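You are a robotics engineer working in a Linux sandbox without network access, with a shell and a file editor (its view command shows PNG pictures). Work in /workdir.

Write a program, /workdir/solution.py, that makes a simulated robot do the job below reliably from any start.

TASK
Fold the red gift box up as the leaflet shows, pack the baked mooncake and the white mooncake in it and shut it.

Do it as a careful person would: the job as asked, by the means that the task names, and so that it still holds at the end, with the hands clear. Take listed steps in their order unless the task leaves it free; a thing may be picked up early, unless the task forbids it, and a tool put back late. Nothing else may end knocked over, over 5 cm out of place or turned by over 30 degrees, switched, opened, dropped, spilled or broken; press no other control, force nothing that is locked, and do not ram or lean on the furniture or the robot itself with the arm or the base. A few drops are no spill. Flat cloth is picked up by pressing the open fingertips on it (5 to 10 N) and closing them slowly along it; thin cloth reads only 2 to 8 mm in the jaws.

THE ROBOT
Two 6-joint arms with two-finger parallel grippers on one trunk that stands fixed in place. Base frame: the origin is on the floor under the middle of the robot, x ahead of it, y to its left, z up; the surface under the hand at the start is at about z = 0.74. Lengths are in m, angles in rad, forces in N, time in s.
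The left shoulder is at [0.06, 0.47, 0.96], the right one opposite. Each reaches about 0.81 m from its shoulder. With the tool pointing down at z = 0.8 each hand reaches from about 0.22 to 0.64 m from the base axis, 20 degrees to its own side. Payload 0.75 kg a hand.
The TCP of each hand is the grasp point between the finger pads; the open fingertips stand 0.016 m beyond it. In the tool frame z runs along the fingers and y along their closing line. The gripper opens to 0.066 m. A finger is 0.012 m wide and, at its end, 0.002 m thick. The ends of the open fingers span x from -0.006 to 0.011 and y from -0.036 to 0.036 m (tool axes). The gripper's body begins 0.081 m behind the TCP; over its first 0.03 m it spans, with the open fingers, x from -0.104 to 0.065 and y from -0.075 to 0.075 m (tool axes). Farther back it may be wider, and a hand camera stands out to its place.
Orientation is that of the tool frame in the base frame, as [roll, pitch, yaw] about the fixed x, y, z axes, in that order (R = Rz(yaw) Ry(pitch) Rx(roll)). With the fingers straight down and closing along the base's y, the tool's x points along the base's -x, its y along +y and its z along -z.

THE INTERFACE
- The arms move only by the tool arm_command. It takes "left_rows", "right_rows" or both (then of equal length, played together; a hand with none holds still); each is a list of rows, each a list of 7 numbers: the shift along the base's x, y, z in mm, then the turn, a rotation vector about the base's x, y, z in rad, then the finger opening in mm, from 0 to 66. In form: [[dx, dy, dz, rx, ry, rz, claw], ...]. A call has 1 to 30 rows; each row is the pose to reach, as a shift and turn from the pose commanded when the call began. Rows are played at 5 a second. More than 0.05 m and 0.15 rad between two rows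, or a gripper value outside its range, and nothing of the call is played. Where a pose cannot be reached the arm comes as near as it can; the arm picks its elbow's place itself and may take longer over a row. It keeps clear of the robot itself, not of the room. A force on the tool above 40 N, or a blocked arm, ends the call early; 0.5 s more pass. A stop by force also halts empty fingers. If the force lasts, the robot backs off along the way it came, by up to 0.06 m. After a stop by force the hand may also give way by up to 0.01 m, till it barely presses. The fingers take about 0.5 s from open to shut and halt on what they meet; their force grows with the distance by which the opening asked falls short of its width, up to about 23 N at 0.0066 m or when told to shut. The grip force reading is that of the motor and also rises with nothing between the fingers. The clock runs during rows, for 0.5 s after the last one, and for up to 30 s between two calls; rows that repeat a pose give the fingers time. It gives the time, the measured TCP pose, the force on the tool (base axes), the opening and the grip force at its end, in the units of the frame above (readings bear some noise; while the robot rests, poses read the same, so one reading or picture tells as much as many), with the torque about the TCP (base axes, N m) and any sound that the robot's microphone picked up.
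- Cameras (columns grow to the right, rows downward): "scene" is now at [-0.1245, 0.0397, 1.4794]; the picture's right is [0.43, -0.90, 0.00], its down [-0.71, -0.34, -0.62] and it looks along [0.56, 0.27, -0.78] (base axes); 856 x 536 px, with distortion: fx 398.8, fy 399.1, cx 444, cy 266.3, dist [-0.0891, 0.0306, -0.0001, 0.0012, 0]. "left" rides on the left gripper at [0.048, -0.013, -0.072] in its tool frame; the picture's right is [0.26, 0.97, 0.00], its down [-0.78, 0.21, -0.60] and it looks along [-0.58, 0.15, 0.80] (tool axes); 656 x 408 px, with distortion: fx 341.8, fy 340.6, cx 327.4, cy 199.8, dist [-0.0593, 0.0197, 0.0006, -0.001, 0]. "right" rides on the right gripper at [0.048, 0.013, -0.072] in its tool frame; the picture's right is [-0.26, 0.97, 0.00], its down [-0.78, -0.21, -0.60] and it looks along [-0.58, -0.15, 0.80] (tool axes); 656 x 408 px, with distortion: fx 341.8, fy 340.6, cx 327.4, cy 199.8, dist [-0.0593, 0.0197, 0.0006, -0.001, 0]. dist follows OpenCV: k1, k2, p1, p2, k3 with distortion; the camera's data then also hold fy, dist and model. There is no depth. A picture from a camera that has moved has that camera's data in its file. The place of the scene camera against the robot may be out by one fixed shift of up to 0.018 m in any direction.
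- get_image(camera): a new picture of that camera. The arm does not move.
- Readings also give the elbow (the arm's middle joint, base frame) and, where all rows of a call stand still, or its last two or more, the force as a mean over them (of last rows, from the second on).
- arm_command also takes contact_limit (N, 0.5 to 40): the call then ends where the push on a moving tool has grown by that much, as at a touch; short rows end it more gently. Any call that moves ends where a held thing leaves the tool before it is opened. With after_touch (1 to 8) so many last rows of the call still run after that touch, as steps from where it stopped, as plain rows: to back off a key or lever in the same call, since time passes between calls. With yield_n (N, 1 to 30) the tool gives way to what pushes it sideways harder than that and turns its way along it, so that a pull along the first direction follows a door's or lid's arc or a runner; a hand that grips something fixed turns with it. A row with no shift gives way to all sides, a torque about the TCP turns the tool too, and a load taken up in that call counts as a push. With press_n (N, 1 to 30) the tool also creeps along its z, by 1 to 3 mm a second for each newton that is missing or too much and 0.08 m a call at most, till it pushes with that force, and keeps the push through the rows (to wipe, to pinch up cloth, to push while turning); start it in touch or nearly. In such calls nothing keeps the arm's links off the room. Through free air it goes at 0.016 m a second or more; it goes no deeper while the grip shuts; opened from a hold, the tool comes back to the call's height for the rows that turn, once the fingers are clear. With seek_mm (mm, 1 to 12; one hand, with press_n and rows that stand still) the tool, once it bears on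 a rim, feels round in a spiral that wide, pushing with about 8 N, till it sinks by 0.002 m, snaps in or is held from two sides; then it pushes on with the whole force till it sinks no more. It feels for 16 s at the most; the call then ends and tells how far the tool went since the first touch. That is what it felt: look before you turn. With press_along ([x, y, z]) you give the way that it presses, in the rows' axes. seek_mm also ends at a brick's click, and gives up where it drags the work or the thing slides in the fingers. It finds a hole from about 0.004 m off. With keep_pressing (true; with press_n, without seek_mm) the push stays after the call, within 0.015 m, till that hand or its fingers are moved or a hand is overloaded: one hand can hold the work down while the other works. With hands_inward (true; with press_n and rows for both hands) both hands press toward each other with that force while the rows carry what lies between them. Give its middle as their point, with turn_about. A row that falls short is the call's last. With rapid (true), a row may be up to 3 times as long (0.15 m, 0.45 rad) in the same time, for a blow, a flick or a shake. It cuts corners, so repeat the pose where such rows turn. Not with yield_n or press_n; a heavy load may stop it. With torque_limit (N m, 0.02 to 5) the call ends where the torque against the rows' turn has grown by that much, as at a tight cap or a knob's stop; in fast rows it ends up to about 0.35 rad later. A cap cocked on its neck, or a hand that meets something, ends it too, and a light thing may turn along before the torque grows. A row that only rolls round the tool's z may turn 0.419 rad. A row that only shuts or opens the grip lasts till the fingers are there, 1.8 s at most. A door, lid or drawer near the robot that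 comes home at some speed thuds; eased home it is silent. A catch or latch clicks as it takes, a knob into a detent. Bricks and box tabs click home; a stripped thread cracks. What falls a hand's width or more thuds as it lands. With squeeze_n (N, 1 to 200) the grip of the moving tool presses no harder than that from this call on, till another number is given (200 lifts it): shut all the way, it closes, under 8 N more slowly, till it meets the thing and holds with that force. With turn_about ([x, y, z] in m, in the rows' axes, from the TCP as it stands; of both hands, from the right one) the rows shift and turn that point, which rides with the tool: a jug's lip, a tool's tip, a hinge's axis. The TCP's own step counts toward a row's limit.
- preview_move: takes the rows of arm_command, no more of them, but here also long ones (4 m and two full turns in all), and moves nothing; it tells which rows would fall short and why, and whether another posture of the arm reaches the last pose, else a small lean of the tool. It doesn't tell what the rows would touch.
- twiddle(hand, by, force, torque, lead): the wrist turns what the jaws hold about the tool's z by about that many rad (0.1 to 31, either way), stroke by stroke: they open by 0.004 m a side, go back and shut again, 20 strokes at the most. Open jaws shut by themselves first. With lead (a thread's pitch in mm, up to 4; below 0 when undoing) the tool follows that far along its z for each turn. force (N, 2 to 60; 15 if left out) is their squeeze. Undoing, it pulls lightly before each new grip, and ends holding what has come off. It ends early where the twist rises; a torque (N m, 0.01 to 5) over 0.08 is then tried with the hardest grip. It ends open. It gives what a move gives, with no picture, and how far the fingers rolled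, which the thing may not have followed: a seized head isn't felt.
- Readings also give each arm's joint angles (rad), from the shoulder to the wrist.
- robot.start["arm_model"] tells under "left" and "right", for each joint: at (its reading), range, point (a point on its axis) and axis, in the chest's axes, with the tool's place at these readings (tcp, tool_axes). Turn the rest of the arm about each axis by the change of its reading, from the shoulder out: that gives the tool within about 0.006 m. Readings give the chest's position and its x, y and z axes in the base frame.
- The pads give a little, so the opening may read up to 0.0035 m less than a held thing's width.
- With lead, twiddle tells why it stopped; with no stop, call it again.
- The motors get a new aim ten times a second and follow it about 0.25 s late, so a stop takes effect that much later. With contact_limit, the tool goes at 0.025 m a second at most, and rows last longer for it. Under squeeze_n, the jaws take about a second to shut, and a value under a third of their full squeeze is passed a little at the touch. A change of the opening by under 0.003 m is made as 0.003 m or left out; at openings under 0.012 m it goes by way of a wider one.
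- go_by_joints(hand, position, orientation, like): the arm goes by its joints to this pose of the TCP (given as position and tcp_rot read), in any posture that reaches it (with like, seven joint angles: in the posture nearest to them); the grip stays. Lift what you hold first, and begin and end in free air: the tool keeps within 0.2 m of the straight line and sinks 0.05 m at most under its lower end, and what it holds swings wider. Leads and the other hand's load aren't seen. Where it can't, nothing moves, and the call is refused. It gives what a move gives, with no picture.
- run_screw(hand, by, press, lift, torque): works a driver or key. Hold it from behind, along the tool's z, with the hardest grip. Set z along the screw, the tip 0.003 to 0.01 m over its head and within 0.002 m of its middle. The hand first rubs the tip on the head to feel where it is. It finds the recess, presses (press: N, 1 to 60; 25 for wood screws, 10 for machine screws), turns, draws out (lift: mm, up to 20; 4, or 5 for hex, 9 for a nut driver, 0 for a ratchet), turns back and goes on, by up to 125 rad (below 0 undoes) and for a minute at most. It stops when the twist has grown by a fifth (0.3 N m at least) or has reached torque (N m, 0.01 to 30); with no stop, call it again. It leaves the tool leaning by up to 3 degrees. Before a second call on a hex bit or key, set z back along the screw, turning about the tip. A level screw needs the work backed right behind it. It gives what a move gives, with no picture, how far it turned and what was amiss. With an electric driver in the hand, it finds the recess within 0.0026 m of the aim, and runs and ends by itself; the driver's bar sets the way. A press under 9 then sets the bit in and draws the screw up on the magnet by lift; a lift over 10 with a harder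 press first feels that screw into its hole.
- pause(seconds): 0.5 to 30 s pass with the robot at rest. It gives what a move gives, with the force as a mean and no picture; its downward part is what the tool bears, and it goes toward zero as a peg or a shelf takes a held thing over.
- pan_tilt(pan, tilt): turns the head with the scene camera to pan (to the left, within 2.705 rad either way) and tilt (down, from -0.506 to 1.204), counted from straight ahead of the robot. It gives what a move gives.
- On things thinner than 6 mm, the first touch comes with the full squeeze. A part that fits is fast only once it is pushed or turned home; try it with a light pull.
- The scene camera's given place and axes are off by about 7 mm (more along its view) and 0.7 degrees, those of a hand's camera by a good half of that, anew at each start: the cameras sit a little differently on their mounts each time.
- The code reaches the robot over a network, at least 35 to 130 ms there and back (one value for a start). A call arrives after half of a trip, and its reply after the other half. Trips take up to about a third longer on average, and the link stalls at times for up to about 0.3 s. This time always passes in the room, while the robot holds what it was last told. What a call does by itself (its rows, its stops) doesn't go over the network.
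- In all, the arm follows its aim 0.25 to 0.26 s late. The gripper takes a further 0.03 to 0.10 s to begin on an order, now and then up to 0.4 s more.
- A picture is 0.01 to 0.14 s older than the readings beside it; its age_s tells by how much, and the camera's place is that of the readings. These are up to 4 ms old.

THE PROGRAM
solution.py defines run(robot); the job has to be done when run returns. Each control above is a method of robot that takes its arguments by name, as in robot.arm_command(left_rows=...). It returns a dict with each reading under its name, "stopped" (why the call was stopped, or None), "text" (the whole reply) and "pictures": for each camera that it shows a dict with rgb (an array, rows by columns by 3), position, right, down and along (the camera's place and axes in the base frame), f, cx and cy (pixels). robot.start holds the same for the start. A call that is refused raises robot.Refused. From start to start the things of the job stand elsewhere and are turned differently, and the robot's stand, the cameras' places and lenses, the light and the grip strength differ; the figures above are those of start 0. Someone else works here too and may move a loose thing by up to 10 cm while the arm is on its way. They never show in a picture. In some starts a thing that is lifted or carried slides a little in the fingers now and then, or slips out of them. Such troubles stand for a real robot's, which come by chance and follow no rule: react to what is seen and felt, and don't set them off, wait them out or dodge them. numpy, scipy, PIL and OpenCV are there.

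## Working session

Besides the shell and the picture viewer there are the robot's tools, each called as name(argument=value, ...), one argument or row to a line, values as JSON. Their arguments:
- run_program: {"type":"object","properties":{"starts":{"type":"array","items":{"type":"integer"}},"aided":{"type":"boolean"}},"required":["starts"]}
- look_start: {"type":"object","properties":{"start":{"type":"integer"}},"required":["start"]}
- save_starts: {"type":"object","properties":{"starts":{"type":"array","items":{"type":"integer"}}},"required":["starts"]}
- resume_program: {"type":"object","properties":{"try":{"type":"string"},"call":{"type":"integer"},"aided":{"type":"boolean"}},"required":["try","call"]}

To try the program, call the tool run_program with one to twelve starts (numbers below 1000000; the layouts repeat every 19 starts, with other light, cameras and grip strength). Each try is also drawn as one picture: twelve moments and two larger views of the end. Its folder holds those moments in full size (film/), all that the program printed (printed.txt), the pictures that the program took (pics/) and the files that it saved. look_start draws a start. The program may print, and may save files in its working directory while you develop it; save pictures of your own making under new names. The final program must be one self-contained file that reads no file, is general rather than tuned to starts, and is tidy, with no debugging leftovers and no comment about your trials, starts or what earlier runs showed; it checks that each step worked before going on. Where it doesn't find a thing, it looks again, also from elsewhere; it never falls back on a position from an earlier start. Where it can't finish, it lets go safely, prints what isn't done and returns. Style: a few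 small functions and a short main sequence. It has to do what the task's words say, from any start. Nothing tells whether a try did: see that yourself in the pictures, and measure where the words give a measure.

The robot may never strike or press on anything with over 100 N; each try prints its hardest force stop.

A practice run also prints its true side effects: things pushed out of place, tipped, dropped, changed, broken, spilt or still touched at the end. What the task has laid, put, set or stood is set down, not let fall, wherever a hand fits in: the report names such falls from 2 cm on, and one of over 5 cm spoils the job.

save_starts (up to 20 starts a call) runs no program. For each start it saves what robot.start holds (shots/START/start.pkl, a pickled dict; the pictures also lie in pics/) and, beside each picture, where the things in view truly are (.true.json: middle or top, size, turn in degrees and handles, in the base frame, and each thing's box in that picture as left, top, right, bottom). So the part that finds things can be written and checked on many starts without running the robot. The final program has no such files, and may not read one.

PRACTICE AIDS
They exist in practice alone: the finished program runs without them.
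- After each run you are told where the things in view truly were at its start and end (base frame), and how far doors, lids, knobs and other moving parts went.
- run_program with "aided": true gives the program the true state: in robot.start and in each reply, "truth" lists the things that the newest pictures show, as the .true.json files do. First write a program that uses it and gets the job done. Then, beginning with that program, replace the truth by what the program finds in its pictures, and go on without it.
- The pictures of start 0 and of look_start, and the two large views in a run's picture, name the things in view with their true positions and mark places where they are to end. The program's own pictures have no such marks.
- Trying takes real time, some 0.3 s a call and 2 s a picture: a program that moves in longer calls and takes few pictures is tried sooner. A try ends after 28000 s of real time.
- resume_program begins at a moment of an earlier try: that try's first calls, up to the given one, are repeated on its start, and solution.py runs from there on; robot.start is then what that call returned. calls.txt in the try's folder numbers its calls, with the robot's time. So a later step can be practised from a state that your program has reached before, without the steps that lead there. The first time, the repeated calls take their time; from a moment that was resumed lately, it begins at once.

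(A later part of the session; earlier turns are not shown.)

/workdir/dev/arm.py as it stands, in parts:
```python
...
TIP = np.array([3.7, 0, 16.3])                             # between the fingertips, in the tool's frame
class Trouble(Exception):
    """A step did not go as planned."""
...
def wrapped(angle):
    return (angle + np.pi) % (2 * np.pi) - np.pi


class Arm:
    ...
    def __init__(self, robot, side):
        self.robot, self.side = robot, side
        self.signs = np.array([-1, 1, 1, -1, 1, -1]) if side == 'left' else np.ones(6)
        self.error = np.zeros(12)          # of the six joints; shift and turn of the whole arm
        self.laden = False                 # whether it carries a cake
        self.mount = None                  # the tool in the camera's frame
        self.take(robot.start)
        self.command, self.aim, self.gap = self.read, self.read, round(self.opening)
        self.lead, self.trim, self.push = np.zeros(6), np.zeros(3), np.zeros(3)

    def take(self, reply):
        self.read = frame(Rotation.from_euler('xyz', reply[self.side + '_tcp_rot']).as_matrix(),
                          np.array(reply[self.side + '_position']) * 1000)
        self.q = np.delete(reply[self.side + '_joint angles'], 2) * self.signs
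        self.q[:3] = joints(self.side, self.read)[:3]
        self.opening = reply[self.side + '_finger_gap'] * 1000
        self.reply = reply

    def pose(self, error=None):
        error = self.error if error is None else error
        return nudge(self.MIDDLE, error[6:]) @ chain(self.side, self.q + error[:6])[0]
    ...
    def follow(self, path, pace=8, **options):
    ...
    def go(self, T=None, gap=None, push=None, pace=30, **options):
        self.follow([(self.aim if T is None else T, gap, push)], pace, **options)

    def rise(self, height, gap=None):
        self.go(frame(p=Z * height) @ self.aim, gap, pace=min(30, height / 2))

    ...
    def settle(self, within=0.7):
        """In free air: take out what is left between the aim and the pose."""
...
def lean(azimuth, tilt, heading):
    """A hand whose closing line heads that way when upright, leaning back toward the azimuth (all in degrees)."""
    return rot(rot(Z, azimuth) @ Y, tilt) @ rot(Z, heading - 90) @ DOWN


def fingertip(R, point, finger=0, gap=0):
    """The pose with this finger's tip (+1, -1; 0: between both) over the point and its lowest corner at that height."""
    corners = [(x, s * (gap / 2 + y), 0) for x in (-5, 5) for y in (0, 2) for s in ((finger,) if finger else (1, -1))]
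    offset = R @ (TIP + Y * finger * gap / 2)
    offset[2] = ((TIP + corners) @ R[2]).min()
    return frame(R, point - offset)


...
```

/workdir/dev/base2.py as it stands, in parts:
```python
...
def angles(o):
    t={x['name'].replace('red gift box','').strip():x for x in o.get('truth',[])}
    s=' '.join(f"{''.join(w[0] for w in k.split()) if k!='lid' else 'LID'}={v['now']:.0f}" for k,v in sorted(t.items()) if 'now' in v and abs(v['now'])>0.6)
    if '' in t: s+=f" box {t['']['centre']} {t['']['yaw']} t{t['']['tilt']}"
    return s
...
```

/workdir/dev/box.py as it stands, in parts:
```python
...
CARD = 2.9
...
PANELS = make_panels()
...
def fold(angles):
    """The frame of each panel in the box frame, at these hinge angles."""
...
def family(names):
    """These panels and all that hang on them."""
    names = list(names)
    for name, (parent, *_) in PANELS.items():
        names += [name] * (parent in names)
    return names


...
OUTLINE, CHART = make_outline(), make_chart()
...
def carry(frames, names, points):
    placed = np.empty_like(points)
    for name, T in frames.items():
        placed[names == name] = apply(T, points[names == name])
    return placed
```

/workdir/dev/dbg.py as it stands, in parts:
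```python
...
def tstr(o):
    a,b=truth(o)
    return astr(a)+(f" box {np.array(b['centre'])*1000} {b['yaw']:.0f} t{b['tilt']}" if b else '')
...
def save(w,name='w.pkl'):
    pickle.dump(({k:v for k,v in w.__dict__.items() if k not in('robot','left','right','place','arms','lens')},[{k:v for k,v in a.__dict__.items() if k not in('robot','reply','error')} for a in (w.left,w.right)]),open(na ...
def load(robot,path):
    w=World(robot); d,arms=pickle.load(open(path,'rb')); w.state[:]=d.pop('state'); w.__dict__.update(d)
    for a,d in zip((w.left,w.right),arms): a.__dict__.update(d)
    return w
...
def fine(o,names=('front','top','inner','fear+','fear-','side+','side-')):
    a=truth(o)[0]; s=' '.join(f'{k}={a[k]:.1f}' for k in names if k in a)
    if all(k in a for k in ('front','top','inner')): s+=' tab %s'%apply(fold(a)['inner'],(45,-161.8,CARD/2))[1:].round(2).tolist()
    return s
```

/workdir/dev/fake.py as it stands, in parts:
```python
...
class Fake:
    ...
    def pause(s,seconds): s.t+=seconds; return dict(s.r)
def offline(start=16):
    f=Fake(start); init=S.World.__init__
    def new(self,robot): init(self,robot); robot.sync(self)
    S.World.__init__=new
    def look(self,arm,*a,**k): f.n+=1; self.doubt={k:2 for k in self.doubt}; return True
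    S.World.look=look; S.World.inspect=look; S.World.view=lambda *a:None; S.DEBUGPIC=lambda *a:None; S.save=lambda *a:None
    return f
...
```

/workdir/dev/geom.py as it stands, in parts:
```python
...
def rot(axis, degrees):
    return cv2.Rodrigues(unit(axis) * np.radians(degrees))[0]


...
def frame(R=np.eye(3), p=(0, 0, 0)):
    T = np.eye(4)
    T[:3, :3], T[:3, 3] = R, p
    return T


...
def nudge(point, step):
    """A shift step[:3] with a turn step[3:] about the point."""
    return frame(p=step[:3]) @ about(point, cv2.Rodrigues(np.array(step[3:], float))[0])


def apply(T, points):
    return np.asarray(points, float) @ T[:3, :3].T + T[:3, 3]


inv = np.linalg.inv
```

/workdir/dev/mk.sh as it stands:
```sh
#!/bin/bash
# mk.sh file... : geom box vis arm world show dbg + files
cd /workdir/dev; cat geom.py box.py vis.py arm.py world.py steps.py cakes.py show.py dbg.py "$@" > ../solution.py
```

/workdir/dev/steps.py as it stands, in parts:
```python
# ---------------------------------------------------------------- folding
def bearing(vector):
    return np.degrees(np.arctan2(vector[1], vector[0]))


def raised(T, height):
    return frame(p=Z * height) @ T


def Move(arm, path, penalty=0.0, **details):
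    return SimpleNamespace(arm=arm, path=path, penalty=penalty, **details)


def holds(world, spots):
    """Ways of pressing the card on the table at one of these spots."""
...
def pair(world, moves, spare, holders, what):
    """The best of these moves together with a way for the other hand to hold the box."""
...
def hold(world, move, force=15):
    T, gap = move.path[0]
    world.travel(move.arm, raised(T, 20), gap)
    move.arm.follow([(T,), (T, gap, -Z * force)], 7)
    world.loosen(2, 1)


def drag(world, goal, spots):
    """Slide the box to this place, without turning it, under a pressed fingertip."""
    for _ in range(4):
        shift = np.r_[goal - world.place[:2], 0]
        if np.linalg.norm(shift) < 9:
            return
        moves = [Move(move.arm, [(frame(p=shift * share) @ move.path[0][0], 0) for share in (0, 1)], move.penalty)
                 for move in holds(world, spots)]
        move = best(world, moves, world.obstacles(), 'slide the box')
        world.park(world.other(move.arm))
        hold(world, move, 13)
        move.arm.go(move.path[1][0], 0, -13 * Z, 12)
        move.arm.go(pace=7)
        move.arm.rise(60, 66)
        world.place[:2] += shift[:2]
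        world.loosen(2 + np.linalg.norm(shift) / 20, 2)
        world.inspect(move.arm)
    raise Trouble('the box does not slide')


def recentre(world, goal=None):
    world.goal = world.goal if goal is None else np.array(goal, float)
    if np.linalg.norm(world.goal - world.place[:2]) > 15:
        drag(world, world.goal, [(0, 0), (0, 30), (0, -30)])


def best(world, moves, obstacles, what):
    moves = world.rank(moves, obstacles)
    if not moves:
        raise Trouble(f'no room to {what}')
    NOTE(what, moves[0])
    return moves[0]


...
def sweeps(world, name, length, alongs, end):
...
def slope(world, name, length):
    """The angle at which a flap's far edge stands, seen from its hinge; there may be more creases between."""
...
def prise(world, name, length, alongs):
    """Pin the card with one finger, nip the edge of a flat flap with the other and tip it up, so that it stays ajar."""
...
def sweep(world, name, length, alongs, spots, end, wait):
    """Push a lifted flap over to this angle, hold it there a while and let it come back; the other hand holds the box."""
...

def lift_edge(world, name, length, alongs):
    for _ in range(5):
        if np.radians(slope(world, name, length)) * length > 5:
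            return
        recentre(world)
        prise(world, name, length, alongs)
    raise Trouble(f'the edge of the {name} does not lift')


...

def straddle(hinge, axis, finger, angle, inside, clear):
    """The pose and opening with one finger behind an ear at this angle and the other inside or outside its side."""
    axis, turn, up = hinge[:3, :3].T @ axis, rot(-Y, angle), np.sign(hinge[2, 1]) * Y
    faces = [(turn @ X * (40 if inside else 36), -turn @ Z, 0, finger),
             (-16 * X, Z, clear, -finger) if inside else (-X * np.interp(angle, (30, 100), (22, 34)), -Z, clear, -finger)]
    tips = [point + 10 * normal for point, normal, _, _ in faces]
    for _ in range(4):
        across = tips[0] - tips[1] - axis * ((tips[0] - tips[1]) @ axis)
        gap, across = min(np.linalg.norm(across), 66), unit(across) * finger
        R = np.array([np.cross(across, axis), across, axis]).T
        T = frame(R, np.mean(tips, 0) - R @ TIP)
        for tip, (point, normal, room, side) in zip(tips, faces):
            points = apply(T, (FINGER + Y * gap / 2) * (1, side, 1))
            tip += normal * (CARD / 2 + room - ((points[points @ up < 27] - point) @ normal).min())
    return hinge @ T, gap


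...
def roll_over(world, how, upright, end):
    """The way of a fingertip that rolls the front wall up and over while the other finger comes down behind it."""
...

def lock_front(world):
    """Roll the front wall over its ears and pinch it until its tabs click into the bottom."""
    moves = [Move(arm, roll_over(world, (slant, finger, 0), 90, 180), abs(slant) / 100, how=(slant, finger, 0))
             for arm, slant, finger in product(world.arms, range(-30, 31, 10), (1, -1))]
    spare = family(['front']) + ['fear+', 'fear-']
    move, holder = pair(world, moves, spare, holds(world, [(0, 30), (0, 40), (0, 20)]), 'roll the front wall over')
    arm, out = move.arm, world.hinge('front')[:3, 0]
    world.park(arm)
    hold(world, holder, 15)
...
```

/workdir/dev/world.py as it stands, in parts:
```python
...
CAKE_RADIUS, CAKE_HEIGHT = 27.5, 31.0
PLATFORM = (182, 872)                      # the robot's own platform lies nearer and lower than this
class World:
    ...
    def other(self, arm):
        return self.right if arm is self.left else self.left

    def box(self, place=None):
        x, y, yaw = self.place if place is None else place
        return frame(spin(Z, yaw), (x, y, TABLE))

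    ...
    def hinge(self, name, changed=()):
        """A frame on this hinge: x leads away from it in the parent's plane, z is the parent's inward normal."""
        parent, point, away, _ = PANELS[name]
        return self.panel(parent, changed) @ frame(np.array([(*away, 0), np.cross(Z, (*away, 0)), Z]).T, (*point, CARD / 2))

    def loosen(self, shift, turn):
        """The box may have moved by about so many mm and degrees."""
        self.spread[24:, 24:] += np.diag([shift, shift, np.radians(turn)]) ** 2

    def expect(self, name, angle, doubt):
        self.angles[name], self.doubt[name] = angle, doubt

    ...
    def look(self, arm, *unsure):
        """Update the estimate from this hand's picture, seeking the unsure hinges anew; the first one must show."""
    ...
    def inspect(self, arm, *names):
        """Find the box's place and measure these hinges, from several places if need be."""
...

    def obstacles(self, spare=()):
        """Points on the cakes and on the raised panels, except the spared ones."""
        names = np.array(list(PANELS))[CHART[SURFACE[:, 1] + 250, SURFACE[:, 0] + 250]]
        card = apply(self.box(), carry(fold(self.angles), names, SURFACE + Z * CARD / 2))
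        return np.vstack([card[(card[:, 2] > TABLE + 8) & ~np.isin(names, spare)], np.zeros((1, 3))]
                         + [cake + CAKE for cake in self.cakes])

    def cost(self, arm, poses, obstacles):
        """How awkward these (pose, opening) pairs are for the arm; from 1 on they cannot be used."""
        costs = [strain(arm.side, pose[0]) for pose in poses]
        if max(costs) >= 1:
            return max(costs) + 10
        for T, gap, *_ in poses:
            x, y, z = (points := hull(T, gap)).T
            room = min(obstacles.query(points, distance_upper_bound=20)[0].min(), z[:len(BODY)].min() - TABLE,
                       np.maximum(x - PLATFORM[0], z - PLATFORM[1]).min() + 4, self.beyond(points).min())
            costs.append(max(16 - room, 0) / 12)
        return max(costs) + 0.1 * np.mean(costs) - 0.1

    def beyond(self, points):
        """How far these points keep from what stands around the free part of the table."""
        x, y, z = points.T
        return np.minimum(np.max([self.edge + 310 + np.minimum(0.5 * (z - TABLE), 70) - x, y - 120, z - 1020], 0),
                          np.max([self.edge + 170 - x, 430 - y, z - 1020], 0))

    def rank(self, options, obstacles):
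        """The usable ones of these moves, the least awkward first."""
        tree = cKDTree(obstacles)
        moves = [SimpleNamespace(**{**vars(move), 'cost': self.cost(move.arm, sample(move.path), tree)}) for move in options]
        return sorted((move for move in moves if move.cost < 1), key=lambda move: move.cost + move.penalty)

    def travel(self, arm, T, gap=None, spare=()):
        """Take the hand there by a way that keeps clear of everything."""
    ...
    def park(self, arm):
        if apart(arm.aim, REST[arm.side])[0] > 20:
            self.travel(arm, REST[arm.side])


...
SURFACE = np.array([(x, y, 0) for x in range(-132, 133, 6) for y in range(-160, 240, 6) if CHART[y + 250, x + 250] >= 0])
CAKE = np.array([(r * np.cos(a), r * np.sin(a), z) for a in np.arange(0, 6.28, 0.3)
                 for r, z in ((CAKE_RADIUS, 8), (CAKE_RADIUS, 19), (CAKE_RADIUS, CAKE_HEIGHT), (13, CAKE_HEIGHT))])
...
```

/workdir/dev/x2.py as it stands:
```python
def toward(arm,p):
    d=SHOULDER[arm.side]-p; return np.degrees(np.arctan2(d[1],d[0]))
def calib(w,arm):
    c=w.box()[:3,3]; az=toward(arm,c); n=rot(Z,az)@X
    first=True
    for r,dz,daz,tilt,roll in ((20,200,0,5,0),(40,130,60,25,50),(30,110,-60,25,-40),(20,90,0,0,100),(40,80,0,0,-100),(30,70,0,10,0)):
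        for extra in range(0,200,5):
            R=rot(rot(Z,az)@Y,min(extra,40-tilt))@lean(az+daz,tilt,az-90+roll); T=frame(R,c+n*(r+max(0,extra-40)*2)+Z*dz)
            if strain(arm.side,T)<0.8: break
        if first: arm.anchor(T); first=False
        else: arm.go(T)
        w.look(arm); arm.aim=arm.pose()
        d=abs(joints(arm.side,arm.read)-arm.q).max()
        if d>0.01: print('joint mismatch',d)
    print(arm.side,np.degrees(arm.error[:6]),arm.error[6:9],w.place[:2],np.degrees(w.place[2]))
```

resume_program(
  try="066_start16",
  call=560,
  aided=true,
)

```text
start 16: the program ran to its end; ended at 858 s after 20 calls; force stops 0; side effects: none; picture: runs/067_start16/film.png
truly, at the start (base frame, m): red gift box middle [0.441, 0.205, 0.741], turned -12.0 degrees; baked mooncake middle [0.414, -0.09, 0.755], turned -27.0 degrees; red gift box inside top [0.441, 0.207, 0.743], turned -12.0 degrees; white mooncake middle [0.461, -0.22, 0.755], turned -89.0 degrees; red gift box left front ear middle [0.32, 0.152, 0.741], turned to -0.0 degrees (shut 90.0, open 0.0); red gift box left side middle [0.336, 0.228, 0.741], turned to -0.0 degrees (shut 90.0, open 0.0); red gift box front wall middle [0.425, 0.13, 0.741], turned to -0.0 degrees (shut 90.0, open 0.0); red gift box wall top middle [0.419, 0.102, 0.741], turned to -0.0 degrees (shut 90.0, open 0.0); red gift box inner wall middle [0.413, 0.074, 0.741], turned to -0.0 degrees (shut 90.0, open 0.0); red gift box left back ear middle [0.353, 0.303, 0.741], turned to 0.0 degrees (shut 90.0, open 0.0); red gift box back wall middle [0.457, 0.281, 0.741], turned to -0.0 degrees (shut 90.0, open 0.0); red gift box left lid wing middle [0.381, 0.373, 0.741], turned to 0.0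 degrees (shut 90.0, open 0.0); red gift box right front ear middle [0.529, 0.107, 0.741], turned to -0.0 degrees (shut 90.0, open 0.0); red gift box right side middle [0.546, 0.183, 0.741], turned to -0.0 degrees (shut 90.0, open 0.0); red gift box lid middle [0.473, 0.351, 0.741], turned to -0.0 degrees (shut 90.0, open 0.0); red gift box right back ear middle [0.562, 0.258, 0.741], turned to 0.0 degrees (shut 90.0, open 0.0)
truly, at the end (base frame, m): red gift box middle [0.407, 0.057, 0.741], turned 4.0 degrees; baked mooncake middle [0.537, -0.177, 0.755], turned -27.0 degrees; red gift box inside top [0.407, 0.059, 0.743], turned 4.0 degrees; white mooncake middle [0.461, -0.22, 0.755], turned -89.0 degrees; red gift box right back ear middle [0.456, 0.107, 0.766], turned to 92.6 degrees (shut 90.0, open 0.0); red gift box left back ear middle [0.351, 0.101, 0.766], turned to 89.6 degrees (shut 90.0, open 0.0); red gift box back wall middle [0.402, 0.134, 0.742], turned to 0.1 degrees (shut 90.0, open 0.0); red gift box wall top middle [0.411, 0.009, 0.793], turned to 80.5 degrees (shut 90.0, open 0.0); red gift box inner wall middle [0.41, 0.012, 0.768], turned to 98.6 degrees (shut 90.0, open 0.0); red gift box front wall middle [0.411, 0.005, 0.767], turned to 89.5 degrees (shut 90.0, open 0.0); red gift box right side middle [0.488, 0.063, 0.767], turned to 91.3 degrees (shut 90.0, open 0.0); red gift box left side middle [0.326, 0.051, 0.767], turned to 91.0 degrees (shut 90.0, open 0.0); red gift box lid middle [0.397, 0.206, 0.742], turned to -0.1 degrees (shut 90.0, open 0.0); red gift box right lid wing middle [0.491, 0.215, 0.742], turned to 0.2 degrees (shut 90.0, open 0.0); red gift box left lid wing middle [0.302, 0.201, 0.742], turned to 0.1 degrees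 (shut 90.0, open 0.0); red gift box lid flap middle [0.392, 0.273, 0.742], turned to 0.0 degrees (shut 90.0, open 0.0)
truly, parts that move: red gift box left front ear turns from 90 (shut) to 0 (open) degrees: -0 at the start, -0 to -0 on the way, -0 at the end; red gift box left side turns from 90 (shut) to 0 (open) degrees: -0 at the start, -0 to 91.1 on the way, 91 at the end; red gift box front wall turns from 90 (shut) to 0 (open) degrees: -0 at the start, -0 to 90.5 on the way, 89.5 at the end; red gift box wall top turns from 90 (shut) to 0 (open) degrees: -0 at the start, -0 to 96.4 on the way, 80.5 at the end; red gift box inner wall turns from 90 (shut) to 0 (open) degrees: -0 at the start, -0 to 109.9 on the way, 98.6 at the end; red gift box left back ear turns from 90 (shut) to 0 (open) degrees: 0 at the start, 0 to 89.7 on the way, 89.6 at the end; red gift box back wall turns from 90 (shut) to 0 (open) degrees: -0 at the start, -0 to 4 on the way, 0.1 at the end; red gift box left lid wing turns from 90 (shut) to 0 (open) degrees: 0 at the start, 0 to 0.1 on the way, 0.1 at the end
look 1 r n 200 share 0.78 step [2.4 2.7 2. ] [-0.1  0.2 -0.1] bear+=94 bear-=91 fear+=90 fear-=90 front=90 inner=103 side+=89 side-=90 top=75
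bear+=94 bear-=91 fear+=90 fear-=90 front=90 inner=103 side+=89 side-=90 top=75
0 [0.8, -0.2, 2.4] front=89.6 top=77.1 inner=101.9 side+=91.3 side-=91.0 tab [-44.06, 2.03]
5 [-2.0, -3.2, 2.4] front=89.6 top=77.1 inner=101.9 side+=91.3 side-=91.0 tab [-44.06, 2.03]
10 [-2.1, -2.4, 7.9] front=90.3 top=79.8 inner=99.3 side+=91.3 side-=91.0 tab [-44.09, 1.62]
SOUND ['heard: click, click'] ['heard']
15 [0.2, -0.2, 10.2] front=90.1 top=79.9 inner=99.2 side+=91.3 side-=91.0 tab [-44.09, 1.64]
20 [-1.7, -4.3, 13.8] front=89.8 top=80.2 inner=98.9 side+=91.3 side-=91.0 tab [-44.08, 1.64]
25 [-2.2, -4.5, 16.0] front=89.8 top=80.2 inner=98.9 side+=91.3 side-=91.0 tab [-44.08, 1.64]
30 [-0.4, -2.1, 19.2] front=89.8 top=80.2 inner=98.9 side+=91.3 side-=91.0 tab [-44.08, 1.64]
38 [3.8, 3.7, 24.7] front=90.4 top=80.3 inner=98.8 side+=91.3 side-=91.0 tab [-44.08, 1.55]
46 [3.0, 2.5, 29.8] front=90.5 top=80.3 inner=98.8 side+=91.3 side-=91.0 tab [-44.08, 1.54]
front=89.5 top=80.5 inner=98.6 side+=91.3 side-=91.0 tab [-44.07, 1.64]
front=89.5 top=80.5 inner=98.6 side+=91.3 side-=91.0 tab [-44.07, 1.64]
look 2 r n 157 share 0.69 step [0.9 0.2 0.9] [-0.1  0.1 -0. ] bear+=94 bear-=91 fear+=90 fear-=90 front=93 inner=90 side+=90 side-=92 top=90
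bear+=94 bear-=91 fear+=90 fear-=90 front=93 inner=90 side+=90 side-=92 top=90 front=89.5 top=80.5 inner=98.6 side+=91.3 side-=91.0 tab [-44.07, 1.64]
```

```bash
cd /workdir/dev; python3 - <<'E'
s=open('steps.py').read()
i=s.index('def lock_front(world):')
s=s[:i]+'''def pinch_wall(world, arm, R):
    """Squeeze the foot of the inner wall out to the slots, rocking the hand to ease the tabs along and in."""
    def astride(gap, height, tilt=0):
        return fingertip(rot(world.box()[:3, 0], tilt) @ R, apply(world.box(), (0, gap / 2 - 53, height)))

    arm.follow([(astride(31, 5), 31, -10 * Z)] * 2 + [(astride(31, 9), 31)], 5, squeeze_n=8)
    print(' seat',fine(arm.reply))
    arm.follow([(astride(max(gap + 5, 9), 9), gap) for gap in (24, 21, 18, 15, 12, 9, 6, 0, 0, 0)], 8, squeeze_n=SQ)
    print(' shut',arm.opening,fine(arm.reply))
    for tilt in (6, -6, 4, -7):
        arm.follow([(astride(9, 9, tilt), 0)] * 2, 4)
        print(' tilt',tilt,arm.opening,fine(arm.reply),arm.clicks)
    arm.go(astride(9, 9, -3), 30, squeeze_n=200)
    arm.go(astride(9, 70), 30, pace=15)
    print(' open',fine(arm.reply))
    top = fingertip(R, apply(world.box(), (0, -46, 54)))
    arm.go(raised(top, 10), 0)
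    arm.settle()
    arm.follow([(top,), (top, 0, -24 * Z), (top, 0, -24 * Z)], 6)
    print(' press',fine(arm.reply),arm.clicks)
    arm.rise(40)


def lock_front(world):
    """Roll the front wall over its ears and press it down until both its tabs click into the bottom."""
    wall, clicks = family(['front']), world.clicks()
    for _ in range(4):
        recentre(world)
        moves = [Move(arm, roll_over(world, (slant, finger, 0), 90, 180), abs(slant) / 100, how=(slant, finger, 0))
                 for arm, slant, finger in product(world.arms, range(-30, 31, 10), (1, -1))]
        move, holder = pair(world, moves, wall + ['fear+', 'fear-'], holds(world, [(0, 30), (0, 40), (0, 20)]),
                            'roll the front wall over')
        arm, R = move.arm, move.path[-1][0][:3, :3]
        world.park(arm)
        hold(world, holder, 15)
        if world.angles['front'] < 75:
            world.travel(arm, frame(p=12 * world.hinge('front')[:3, 0] + 30 * Z) @ move.path[0][0], 66)
            world.look(arm)
            path = roll_over(world, move.how, 90, 150)
            arm.go(*path[0], pace=12)
            arm.follow(path, 6, squeeze_n=10)
            print(' rolled',fine(arm.reply))
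        else:
            world.travel(arm, fingertip(R, apply(world.box(), (0, -40, 70))), 40)
        pinch_wall(world, arm, R)
        holder.arm.rise(70)
        world.loosen(3, 1)
        for name, angle in zip(wall + ['side+', 'side-', 'fear+', 'fear-'], (90, 80, 99, 91, 91, 90, 90)):
            world.expect(name, angle, 2)
        if world.clicks() >= clicks + 2:
            return world.inspect(arm)
        world.inspect(arm, *wall)
    raise Trouble('the front wall does not lock')
'''
open('steps.py','w').write(s)
s=open('arm.py').read()
s=s.replace("""        self.reply = reply

""","""        self.reply = reply
        self.clicks += str(reply.get('heard')).count('click')

""").replace("""        self.mount = None                  # the tool in the camera's frame
""","""        self.mount = None                  # the tool in the camera's frame
        self.clicks = 0                    # heard while it moved
""")
open('arm.py','w').write(s)
s=open('world.py').read()
s=s.replace("""    def box(self, place=None):""","""    def clicks(self):
        return self.left.clicks + self.right.clicks

    def box(self, place=None):""")
open('world.py','w').write(s)
E
echo "SQ=200" >> dbg.py
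cat > e33.py <<'E'
SQ=18
def run(robot):
    w=load(robot,'/workdir/runs/061_start16/w4.pkl'); a=w.left; b=w.right
    try:
        lock_front(w)
    finally: save(w)
E
./mk.sh x2.py e33.py; timeout 200 python3 fake.py 2>&1 | tail -5
```

```text
    lock_front(w)
    ~~~~~~~~~~^^^
  File "/workdir/solution.py", line 1100, in lock_front
    raise Trouble('the front wall does not lock')
solution.Trouble: the front wall does not lock
```

resume_program(
  try="061_start16",
  call=514,
  aided=true,
)

```text
start 16: the program ran to its end; ended at 816 s after 26 calls; force stops 0; side effects: none; picture: runs/068_start16/film.png
truly, at the start (base frame, m): red gift box middle [0.441, 0.205, 0.741], turned -12.0 degrees; baked mooncake middle [0.414, -0.09, 0.755], turned -27.0 degrees; red gift box inside top [0.441, 0.207, 0.743], turned -12.0 degrees; white mooncake middle [0.461, -0.22, 0.755], turned -89.0 degrees; red gift box left front ear middle [0.32, 0.152, 0.741], turned to -0.0 degrees (shut 90.0, open 0.0); red gift box left side middle [0.336, 0.228, 0.741], turned to -0.0 degrees (shut 90.0, open 0.0); red gift box front wall middle [0.425, 0.13, 0.741], turned to -0.0 degrees (shut 90.0, open 0.0); red gift box wall top middle [0.419, 0.102, 0.741], turned to -0.0 degrees (shut 90.0, open 0.0); red gift box inner wall middle [0.413, 0.074, 0.741], turned to -0.0 degrees (shut 90.0, open 0.0); red gift box left back ear middle [0.353, 0.303, 0.741], turned to 0.0 degrees (shut 90.0, open 0.0); red gift box back wall middle [0.457, 0.281, 0.741], turned to -0.0 degrees (shut 90.0, open 0.0); red gift box left lid wing middle [0.381, 0.373, 0.741], turned to 0.0 degrees (shut 90.0, open 0.0); red gift box right front ear middle [0.529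, 0.107, 0.741], turned to -0.0 degrees (shut 90.0, open 0.0); red gift box right side middle [0.546, 0.183, 0.741], turned to -0.0 degrees (shut 90.0, open 0.0); red gift box lid middle [0.473, 0.351, 0.741], turned to -0.0 degrees (shut 90.0, open 0.0); red gift box right back ear middle [0.562, 0.258, 0.741], turned to 0.0 degrees (shut 90.0, open 0.0)
truly, at the end (base frame, m): red gift box middle [0.406, 0.056, 0.741], turned 4.0 degrees; baked mooncake middle [0.537, -0.177, 0.755], turned -27.0 degrees; red gift box inside top [0.406, 0.058, 0.743], turned 4.0 degrees; white mooncake middle [0.461, -0.22, 0.755], turned -89.0 degrees; red gift box wall top middle [0.409, 0.007, 0.793], turned to 86.4 degrees (shut 90.0, open 0.0); red gift box right back ear middle [0.455, 0.106, 0.766], turned to 92.7 degrees (shut 90.0, open 0.0); red gift box left back ear middle [0.35, 0.1, 0.767], turned to 89.7 degrees (shut 90.0, open 0.0); red gift box inner wall middle [0.409, 0.011, 0.768], turned to 92.8 degrees (shut 90.0, open 0.0); red gift box front wall middle [0.41, 0.004, 0.767], turned to 89.4 degrees (shut 90.0, open 0.0); red gift box back wall middle [0.401, 0.133, 0.742], turned to 0.0 degrees (shut 90.0, open 0.0); red gift box left front ear middle [0.358, 0.004, 0.767], turned to 89.6 degrees (shut 90.0, open 0.0); red gift box right front ear middle [0.461, 0.011, 0.766], turned to 89.6 degrees (shut 90.0, open 0.0); red gift box right side middle [0.487, 0.062, 0.767], turned to 91.2 degrees (shut 90.0, open 0.0); red gift box left side middle [0.325, 0.05, 0.767], turned to 90.8 degrees (shut 90.0, open 0.0); red gift box lid middle [0.396, 0.205, 0.742], turned to -0.1 degrees (shut 90.0, open 0.0); red gift box right lid wing middle [0.49, 0.214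, 0.742], turned to 0.2 degrees (shut 90.0, open 0.0)
truly, parts that move: red gift box left front ear turns from 90 (shut) to 0 (open) degrees: -0 at the start, -0 to 92.1 on the way, 89.6 at the end; red gift box left side turns from 90 (shut) to 0 (open) degrees: -0 at the start, -0 to 90.8 on the way, 90.8 at the end; red gift box front wall turns from 90 (shut) to 0 (open) degrees: -0 at the start, -0 to 90.6 on the way, 89.4 at the end; red gift box wall top turns from 90 (shut) to 0 (open) degrees: -0 at the start, -0 to 96.7 on the way, 86.4 at the end; red gift box inner wall turns from 90 (shut) to 0 (open) degrees: -0 at the start, -0 to 108.2 on the way, 92.8 at the end; red gift box left back ear turns from 90 (shut) to 0 (open) degrees: 0 at the start, 0 to 89.7 on the way, 89.7 at the end; red gift box back wall turns from 90 (shut) to 0 (open) degrees: -0 at the start, -0 to 3.5 on the way, 0 at the end; red gift box left lid wing turns from 90 (shut) to 0 (open) degrees: 0 at the start, 0 to 0.1 on the way, 0.1 at the end
  plan roll the front wall over | r cost 0.71 tilt 31 az -106 cam 178 | l cost 0.65 tilt 40 az 82 cam -98
 rolled front=88.1 top=91.8 inner=49.5 fear+=90.5 fear-=90.0 side+=91.2 side-=90.8 tab [-12.53, 13.0]
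 seat front=88.7 top=96.7 inner=58.1 fear+=89.6 fear-=89.6 side+=91.2 side-=90.8 tab [-22.7, 5.28]
 shut 10.4 front=89.8 top=69.6 inner=108.1 fear+=89.6 fear-=89.6 side+=91.2 side-=90.8 tab [-43.14, 2.89]
 tilt 6 9.1 front=89.9 top=71.9 inner=108.2 fear+=89.6 fear-=89.6 side+=91.2 side-=90.8 tab [-45.23, 2.57] 0
 tilt -6 8.6 front=90.4 top=79.8 inner=100.6 fear+=89.9 fear-=89.9 side+=91.2 side-=90.8 tab [-45.27, 1.61] 2
 tilt 4 8.8 front=89.6 top=79.8 inner=100.6 fear+=89.6 fear-=89.6 side+=91.2 side-=90.8 tab [-45.27, 1.7] 2
 tilt -7 8.6 front=90.4 top=79.8 inner=100.6 fear+=89.9 fear-=89.9 side+=91.2 side-=90.8 tab [-45.27, 1.61] 2
 open front=89.5 top=79.6 inner=99.4 fear+=89.6 fear-=89.6 side+=91.2 side-=90.8 tab [-44.0, 1.75]
 press front=90.1 top=85.8 inner=93.3 fear+=89.7 fear-=89.7 side+=91.2 side-=90.8 tab [-44.0, 0.94] 2
look 2 r n 148 share 0.75 step [1.8 1.9 2.7] [ 0.   0.1 -0.1] bear+=92 bear-=91 fear+=90 fear-=90 front=90 inner=99 side+=92 side-=91 top=80
```

```bash
cd /workdir/dev; cat > /tmp/f1.py <<'E'
import sys,time; sys.path.insert(0,'/workdir/dev'); sys.path.insert(0,'/workdir')
import fake, solution as S, numpy as np
f=fake.offline(); w=S.load(f,'/workdir/runs/068_start16/w.pkl'); w.cakes=[]
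S.NOTE=lambda *a:None
def t(name,length,alongs,spots):
    try:
        m,h=S.pair(w,S.sweeps(w,name,length,alongs,165),[name],S.holds(w,spots),'')
        return '%s%.2f+%.2f/%.2f'%(m.arm.side[0],m.cost,m.penalty,h.cost)
    except S.Trouble: return '     -        '
for cx in (390,405):
  for cy in (-130,-100,-70,-40,-10):
    w.place[:]=cx,cy,0; t0=time.time()
    w.angles.update({'wing+':10,'wing-':10,'flap':10})
    r=[t('wing+',42.1,(0,),[(-10,150),(-30,150),(-10,125),(-10,175),(-40,125)]),t('wing-',42.1,(0,),[(10,150),(30,150),(10,125),(10,175),(40,125)]),t('flap',42.1,(0,-40,40),[(45,160),(-45,160),(55,150),(-55,150)])]
    w.angles.update({'wing+':95,'wing-':95})
    r.append(t('flap',42.1,(0,-40,40),[(45,160),(-45,160),(35,150),(-35,150)]))
    w.angles.update({'wing+':10,'wing-':10,'flap':98})
    r+=[t('wing+',42.1,(0,),[(-10,150),(-30,150),(-10,125),(-10,175),(-40,125)]),t('wing-',42.1,(0,),[(10,150),(30,150),(10,125),(10,175),(40,125)])]
    print(cx,cy,*r,'%.1f'%(time.time()-t0))
E
python3 /tmp/f1.py
```

```text
390 -130 l0.70+0.20/0.53 r0.45+0.07/0.50 l0.49+0.07/0.77 l0.27+0.00/0.75 r0.96+0.27/0.89 l0.30+0.00/0.83 5.8
390 -100 l0.61+0.20/0.49 r0.45+0.13/0.29 l0.38+0.07/0.72 l0.20+0.00/0.68 l0.96+0.07/0.52 l0.59+0.07/0.63 5.1
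390 -70 l0.57+0.13/0.60 l0.14+0.00/0.94 l0.28+0.07/0.64 l0.28+0.07/0.71 l0.95+0.07/0.63 l0.14+0.00/0.94 4.5
390 -40 l0.48+0.13/0.72 l0.27+0.00/0.90 l0.23+0.13/0.67 l0.20+0.07/0.72 l0.61+0.07/0.67 l0.27+0.00/0.90 3.4
390 -10 l0.41+0.13/0.83 r0.82+0.20/0.18 l0.16+0.13/0.77 l0.13+0.07/0.86 l0.60+0.00/0.84 l0.77+0.07/0.99 3.1
405 -130 l0.78+0.20/0.49 r0.42+0.13/0.41 l0.52+0.07/0.63 l0.27+0.00/0.66      -         l0.33+0.00/0.88 6.6
405 -100 l0.67+0.20/0.48 l0.37+0.07/0.62 l0.46+0.13/0.73 l0.28+0.00/0.71      -         l0.59+0.07/0.62 4.1
405 -70 l0.58+0.20/0.62 r0.64+0.13/0.25 l0.36+0.13/0.66 l0.15+0.00/0.77 l0.87+0.07/0.66 l0.13+0.00/0.87 3.8
405 -40 l0.55+0.13/0.76 l0.26+0.00/0.94 l0.28+0.13/0.65 l0.25+0.07/0.73 l0.69+0.07/0.71 l0.26+0.00/0.94 2.9
405 -10 l0.48+0.13/0.88 r0.86+0.20/0.18 l0.20+0.13/0.80 l0.18+0.07/0.90 l0.59+0.07/0.88 r0.83+0.27/0.96 2.3
```

View /tmp/layouts.png

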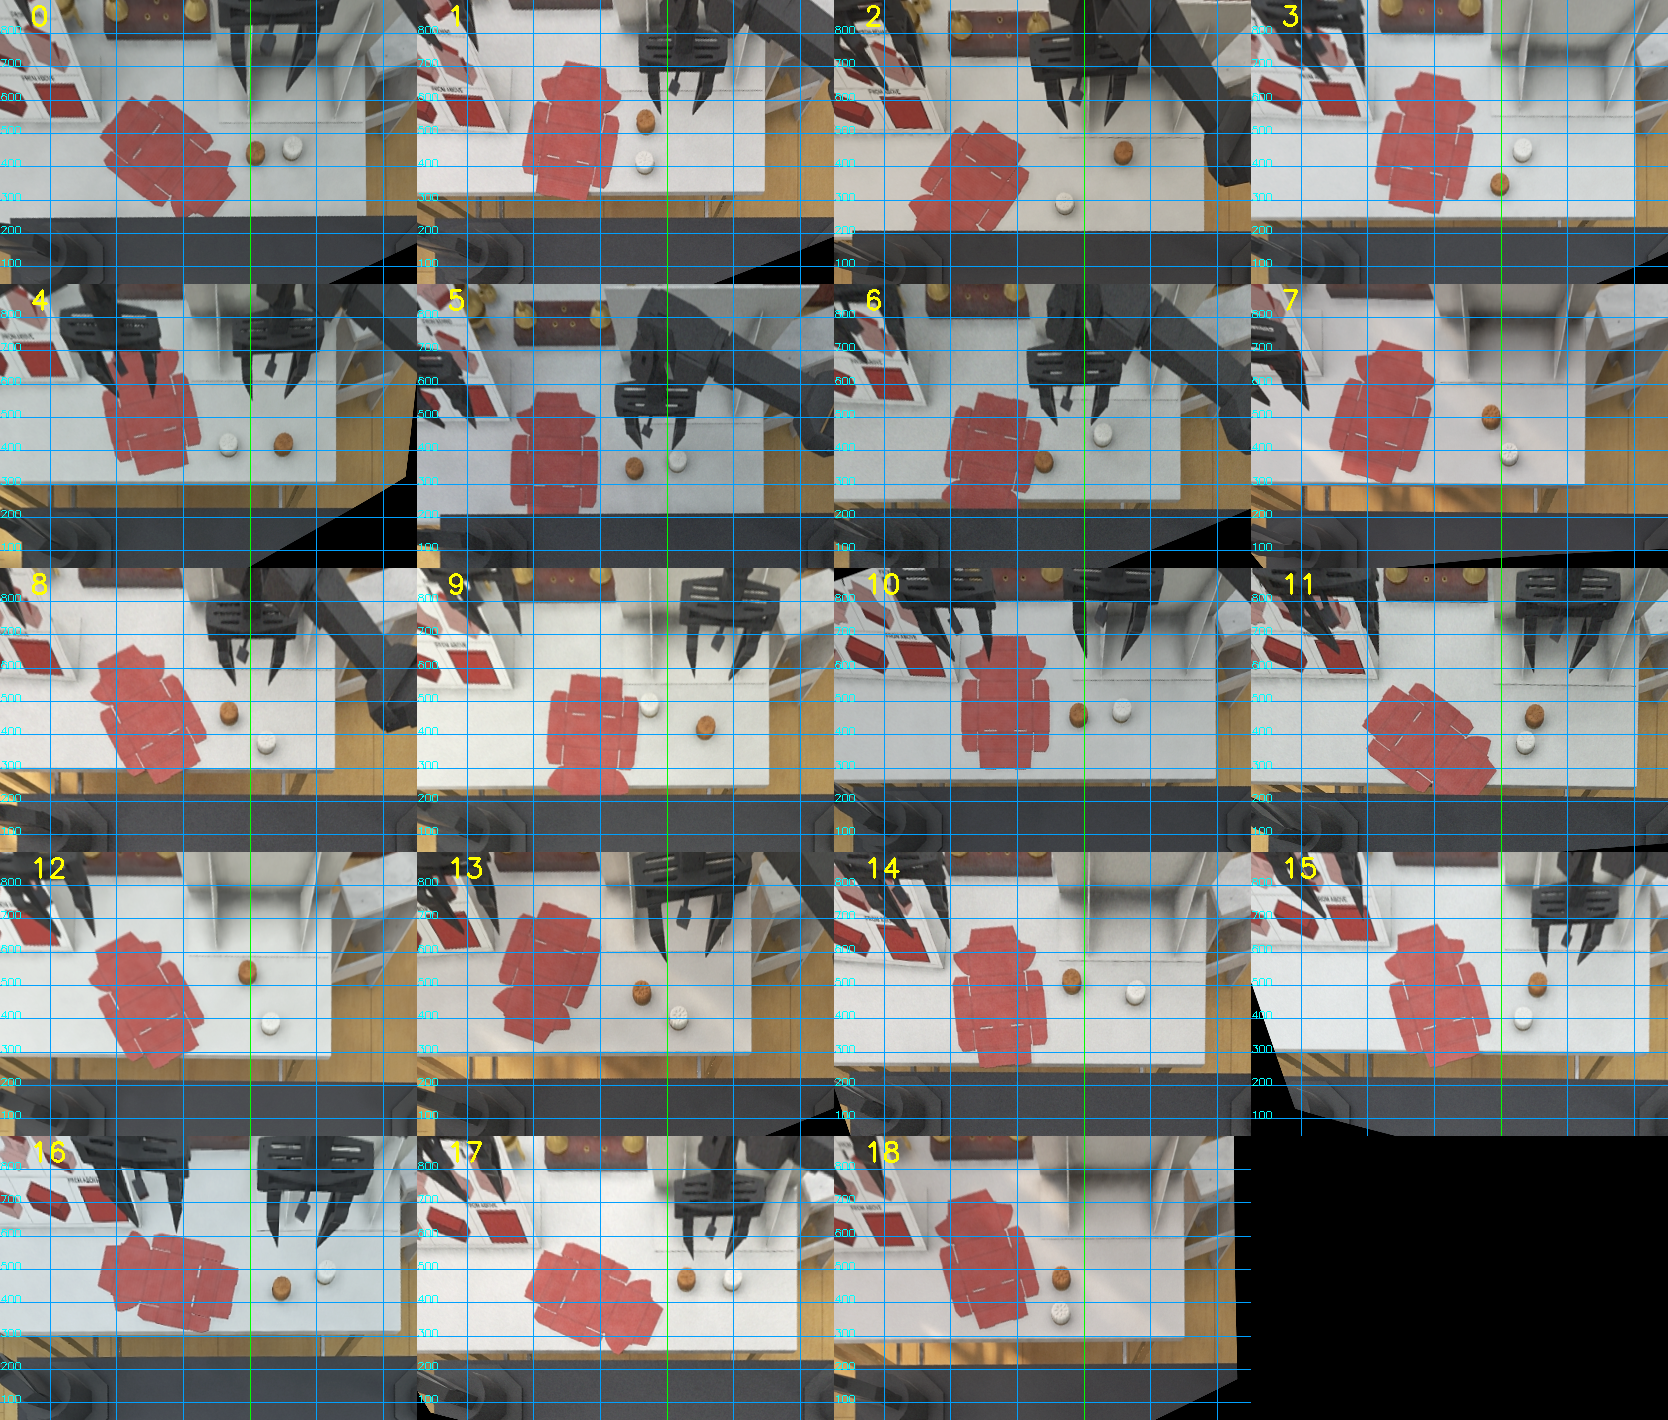

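```bash
cd /workdir/dev; cp steps.py old/steps_v5.py; python3 - <<'E'
s=open('steps.py').read()
i=s.index('def drag(world'); j=s.index('def best(')
s=s[:i]+'''def berth(world, wish, turn):
    """Where to slide the box next while it turns by so much: toward the wish, and clear of all else on the way."""
    span = np.arange(-12, 13) * 8 if turn else np.arange(-30, 31) * 10
    shifts = np.array(list(product(span, span)), float)
    shifts = np.vstack([shifts, wish - world.place[:2]]) if not turn else shifts
    card, cost = world.card()[1][::17], np.linalg.norm(world.place[:2] + shifts - wish, axis=1)
    for share, more in ((0.4, 1), (0.7, 1), (1, 0.7), (1, 1.3)):
        points = apply(world.box(world.place + (0, 0, np.radians(turn) * share * more)), card)
        points = points + share * np.c_[shifts, 0 * cost][:, None]
        room = np.min([world.beyond(points) - 24, points[..., 0] - PLATFORM[0]]
                      + [np.linalg.norm((points - cake)[..., :2], axis=2) - CAKE_RADIUS - 15 for cake in world.cakes], (0, 2))
        cost += 5 * np.maximum(-room, 0)
    cost += 20 * np.maximum(world.edge + (100 if not turn else 80) - world.place[0] - shifts[:, 0], 0)
    return world.place + (*shifts[cost.argmin()], np.radians(turn))


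def twists(world, turn):
    """Ways of pressing both open fingertips on a small panel, so that the box follows when the hand turns."""
    spots = [((0, 149), heading) for heading in range(0, 360, 45)]
    spots += [((107 * s, 0), heading - 0.4 * turn) for s, name in ((1, 'side+'), (-1, 'side-')) for heading in (90, 270)
              if world.angles[name] < 3]
    moves = []
    for arm, (spot, heading), tilt in product(world.arms, spots, (0, -20, 20, -35, 35)):
        point, heading = apply(world.box(), (*spot, CARD)), heading + np.degrees(world.place[2])
        R = rot(rot(Z, heading) @ X, tilt) @ lean(0, 0, heading)
        moves.append(Move(arm, [(fingertip(R, point, 0, 66), 66)], abs(tilt) / 150, point=point))
    return moves


def stroke(world, goal):
    """Slide and turn the box toward this place under pressed fingertips. The card follows about half of a turn."""
    turn, moves = np.degrees(goal[2] - world.place[2]), []
    for move in twists(world, turn) if turn else holds(world, [(0, 0), (0, 30), (0, -30), (0, 149)]):
        (T, gap), shift = move.path[0], apply(world.box(goal) @ inv(world.box()), move.point) - move.point
        move.path = [(nudge(move.point, share * np.r_[shift, 0, 0, np.radians(turn) / 0.55]) @ T, gap) for share in np.linspace(0, 1, 4)]
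        if min(apply(T, TIP + Y * s * gap / 2)[0] for T, _ in move.path for s in (1, -1)) > world.edge + 25:
            moves.append(move)
    move = best(world, moves, world.obstacles(), 'slide the box')
    world.park(world.other(move.arm))
    hold(world, move, 13)
    move.arm.follow([(T, gap, -13 * Z) for T, gap in move.path[1:]], 8 if turn else 12)
    move.arm.go(pace=7)
    move.arm.rise(70)
    world.loosen(2 + np.linalg.norm(goal[:2] - world.place[:2]) / 20, 2)
    world.place[:] = goal
    swing = np.r_[np.cross(Z, world.box()[:3, 3] - apply(move.arm.aim, TIP))[:2], 1] * np.radians(turn) * 0.3
    world.spread[24:, 24:] += np.outer(swing, swing)
    world.inspect(move.arm)
    print('   stroke %.0f'%turn,goal[:2],'%.1f'%np.degrees(goal[2]),'->',world.place[:2],'%.1f'%np.degrees(world.place[2]),tstr(move.arm.reply)[-28:])


def slide(world, y):
    """Bring the box, square to the robot, to this distance to the left."""
    for _ in range(20):
        askew = np.degrees(wrapped(world.place[2]))
        turn = -np.clip(askew, -28, 28) * (abs(askew) > 6)
        goal = berth(world, np.array([WORK_X, y]), turn)
        if not turn and abs(goal - world.place)[0] < 9 and abs(goal - world.place)[1] < 15:
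            return
        stroke(world, goal)
    raise Trouble('the box does not slide')


'''+s[j:]
i=s.index('def lift_edge('); j=s.index('def straddle(')
s=s[:i]+'''def lift_edge(world, name):
    length, alongs = FLAPS[name.strip('+-')][:2]
    for _ in range(5):
        if np.radians(slope(world, name, length)) * length > 5:
            return
        slide(world, ONE_HAND_Y)
        prise(world, name, length, alongs[:3])
    raise Trouble(f'the edge of the {name} does not lift')


def crease(world, name):
    """Bend a flap so far over that it stays up."""
    length, alongs, spots, y, end, enough = FLAPS[name.strip('+-')]
    for _ in range(4):
        if world.angles[name] > enough:
            return
        lift_edge(world, 'top' if name == 'front' and world.angles[name] < 4 else name)
        slide(world, y)
        sweep(world, name, length, alongs, [(-x if '-' in name else x, y) for x, y in spots], end, 3)
    if world.angles[name] < enough - 6:
        raise Trouble(f'the {name} does not stay up')


'''+s[j:]
s=s.replace('recentre(world)','slide(world, TWO_HANDS_Y)')
s=s.replace('''def bearing(vector):''','''WORK_X, ONE_HAND_Y, TWO_HANDS_Y, LID_Y = 405, 160, 50, -70      # where the box lies for each kind of work
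# How far the free edge is from the crease, where along it a finger may go, where the other hand may hold the card,
# where the box lies meanwhile, the angle to bend it to, and the angle that must stay.
FLAPS = {
    'side': (50.5, (0, -18, 18, -36, 36), [(0, -20), (0, -36), (0, 20), (0, 36)], TWO_HANDS_Y, 162, 87),
    'top': (55, (0, -15, 15)),
    'front': (106.2, (0, -15, 15), [(0, 15), (0, 0), (0, 28)], TWO_HANDS_Y, 88, 30),
    'wing': (42.1, (0,), [(-10, 150), (-30, 150), (-10, 125), (-10, 175), (-40, 125)], LID_Y, 165, 88),
    'flap': (42.1, (0, -40, 40), [(45, 160), (-45, 160), (35, 150), (-35, 150)], LID_Y, 168, 90),
}


def bearing(vector):''')
open('steps.py','w').write(s)
s=open('world.py').read()
i=s.index('    def obstacles('); j=s.index('    def cost(')
s=s[:i]+'''    def card(self):
        """Points all over the card, in the box's frame, and the panel of each."""
        names = np.array(list(PANELS))[CHART[SURFACE[:, 1] + 250, SURFACE[:, 0] + 250]]
        return names, carry(fold(self.angles), names, SURFACE + Z * CARD / 2)

    def obstacles(self, spare=()):
        """Points on the cakes and on the raised panels, except the spared ones."""
        names, card = self.card()
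        return np.vstack([apply(self.box(), card[(card[:, 2] > 8) & ~np.isin(names, spare)]), np.zeros((1, 3))]
                         + [cake + CAKE for cake in self.cakes])

'''+s[j:]
s=s.replace("        x, y, z = points.T\n        return np.minimum(np.max([self.edge","        x, y, z = np.moveaxis(points, -1, 0)\n        return np.minimum(np.max([self.edge")
open('world.py','w').write(s)
E
tail -1 ../runs/068_start16/calls.txt
cat > e39.py <<'E'
def run(robot):
    w=load(robot,'/workdir/runs/068_start16/w.pkl'); a=w.left; b=w.right
    for k,v in (('top',86),('inner',93)): w.expect(k,v,2)
    try:
        for name in ('wing+','wing-','flap'): lift_edge(w,name)
        save(w,'w1.pkl'); robot.pause(seconds=0.51)
        for name in ('wing+','wing-','flap'): crease(w,name)
    finally: save(w); robot.pause(seconds=0.52)
E
./mk.sh x2.py e39.py; timeout 300 python3 fake.py 2>&1 | cut -c1-170| grep -v "^ *[0-9]* [lr] tip\| end "
```

```text
540 816.4 s get_image
  plan slide the box | l cost 0.16 tilt 40 az 92 cam -88
   stroke 0 [405. 160.] 3.7 -> [405. 160.] 3.7 
  plan lift the wing+ | l cost 0.32 tilt 12 az -77 cam 93
   prise wing+ 55.0 55.0 
   prised bear+=92 bear-=91 fear+=90 fear-=90 front=90 inner=93 side+=92 side-=91 top=86 wing+=14 | 
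  plan lift the wing- | l cost 0.17 tilt 12 az -96 cam 94
   prise wing- 55.0 55.0 
   prised bear+=92 bear-=91 fear+=90 fear-=90 front=90 inner=93 side+=92 side-=91 top=86 wing+=14 wing-=14 | 
  plan lift the flap | l cost -0.05 tilt 12 az 13 cam -177
   prise flap 55.0 55.0 
   prised bear+=92 bear-=91 fear+=90 fear-=90 flap=14 front=90 inner=93 side+=92 side-=91 top=86 wing+=14 wing-=14 | 
Traceback (most recent call last):
  File "/workdir/dev/fake.py", line 39, in <module>
    f=offline(); t=time.time(); S.run(f); print('sim',f.t,'calls',f.n,'cpu',time.time()-t)
                                ~~~~~^^^
  File "/workdir/solution.py", line 1280, in run
    for name in ('wing+','wing-','flap'): crease(w,name)
                                          ~~~~~~^^^^^^^^
  File "/workdir/solution.py", line 1001, in crease
    slide(world, y)
    ~~~~~^^^^^^^^^^
  File "/workdir/solution.py", line 861, in slide
    stroke(world, goal)
    ~~~~~~^^^^^^^^^^^^^
  File "/workdir/solution.py", line 839, in stroke
    move = best(world, moves, world.obstacles(), 'slide the box')
  File "/workdir/solution.py", line 868, in best
    raise Trouble(f'no room to {what}')
solution.Trouble: no room to slide the box
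```

```bash
cd /workdir/dev; python3 - <<'E'
s=open('steps.py').read()
s=s.replace("""    for move in twists(world, turn) if turn else holds(world, [(0, 0), (0, 30), (0, -30), (0, 149)]):
""","""    presses = twists(world, turn) if turn else holds(world, [(0, 0), (0, 30), (0, -30), (0, 149)])
    for move in world.rank(presses, world.obstacles()):
""").replace("""            moves.append(move)
    move = best(world, moves, world.obstacles(), 'slide the box')""","""            move.penalty += move.cost / 2
            moves.append(move)
    move = best(world, moves, world.obstacles(list(PANELS)), 'slide the box')""")
open('steps.py','w').write(s)
E
./mk.sh x2.py e39.py; timeout 300 python3 fake.py 2>&1 | cut -c1-170| grep "plan\|stroke\|sim\|Error\|Trouble"
```

```text
  plan slide the box | l cost 0.16 tilt 40 az 92 cam -88
   stroke 0 [405. 160.] 3.7 -> [405. 160.] 3.7 
  plan lift the wing+ | l cost 0.32 tilt 12 az -77 cam 93
  plan lift the wing- | l cost 0.17 tilt 12 az -96 cam 94
  plan lift the flap | l cost -0.05 tilt 12 az 13 cam -177
  plan slide the box | l cost 0.48 tilt 40 az -156 cam 24
   stroke 0 [405. -70.] 3.7 -> [405. -70.] 3.7 
  plan fold the wing+ | l cost 0.48 tilt 31 az 77 cam -81 | r cost 0.60 tilt 40 az -146 cam 34
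  plan fold the wing- | r cost 0.59 tilt 27 az -127 cam -80 | l cost 0.22 tilt 40 az 83 cam -97
  plan fold the flap | l cost 0.17 tilt 21 az 64 cam -179 | r cost 0.86 tilt 40 az -99 cam 81
sim 166.23 calls 88 cpu 6.316015243530273
```

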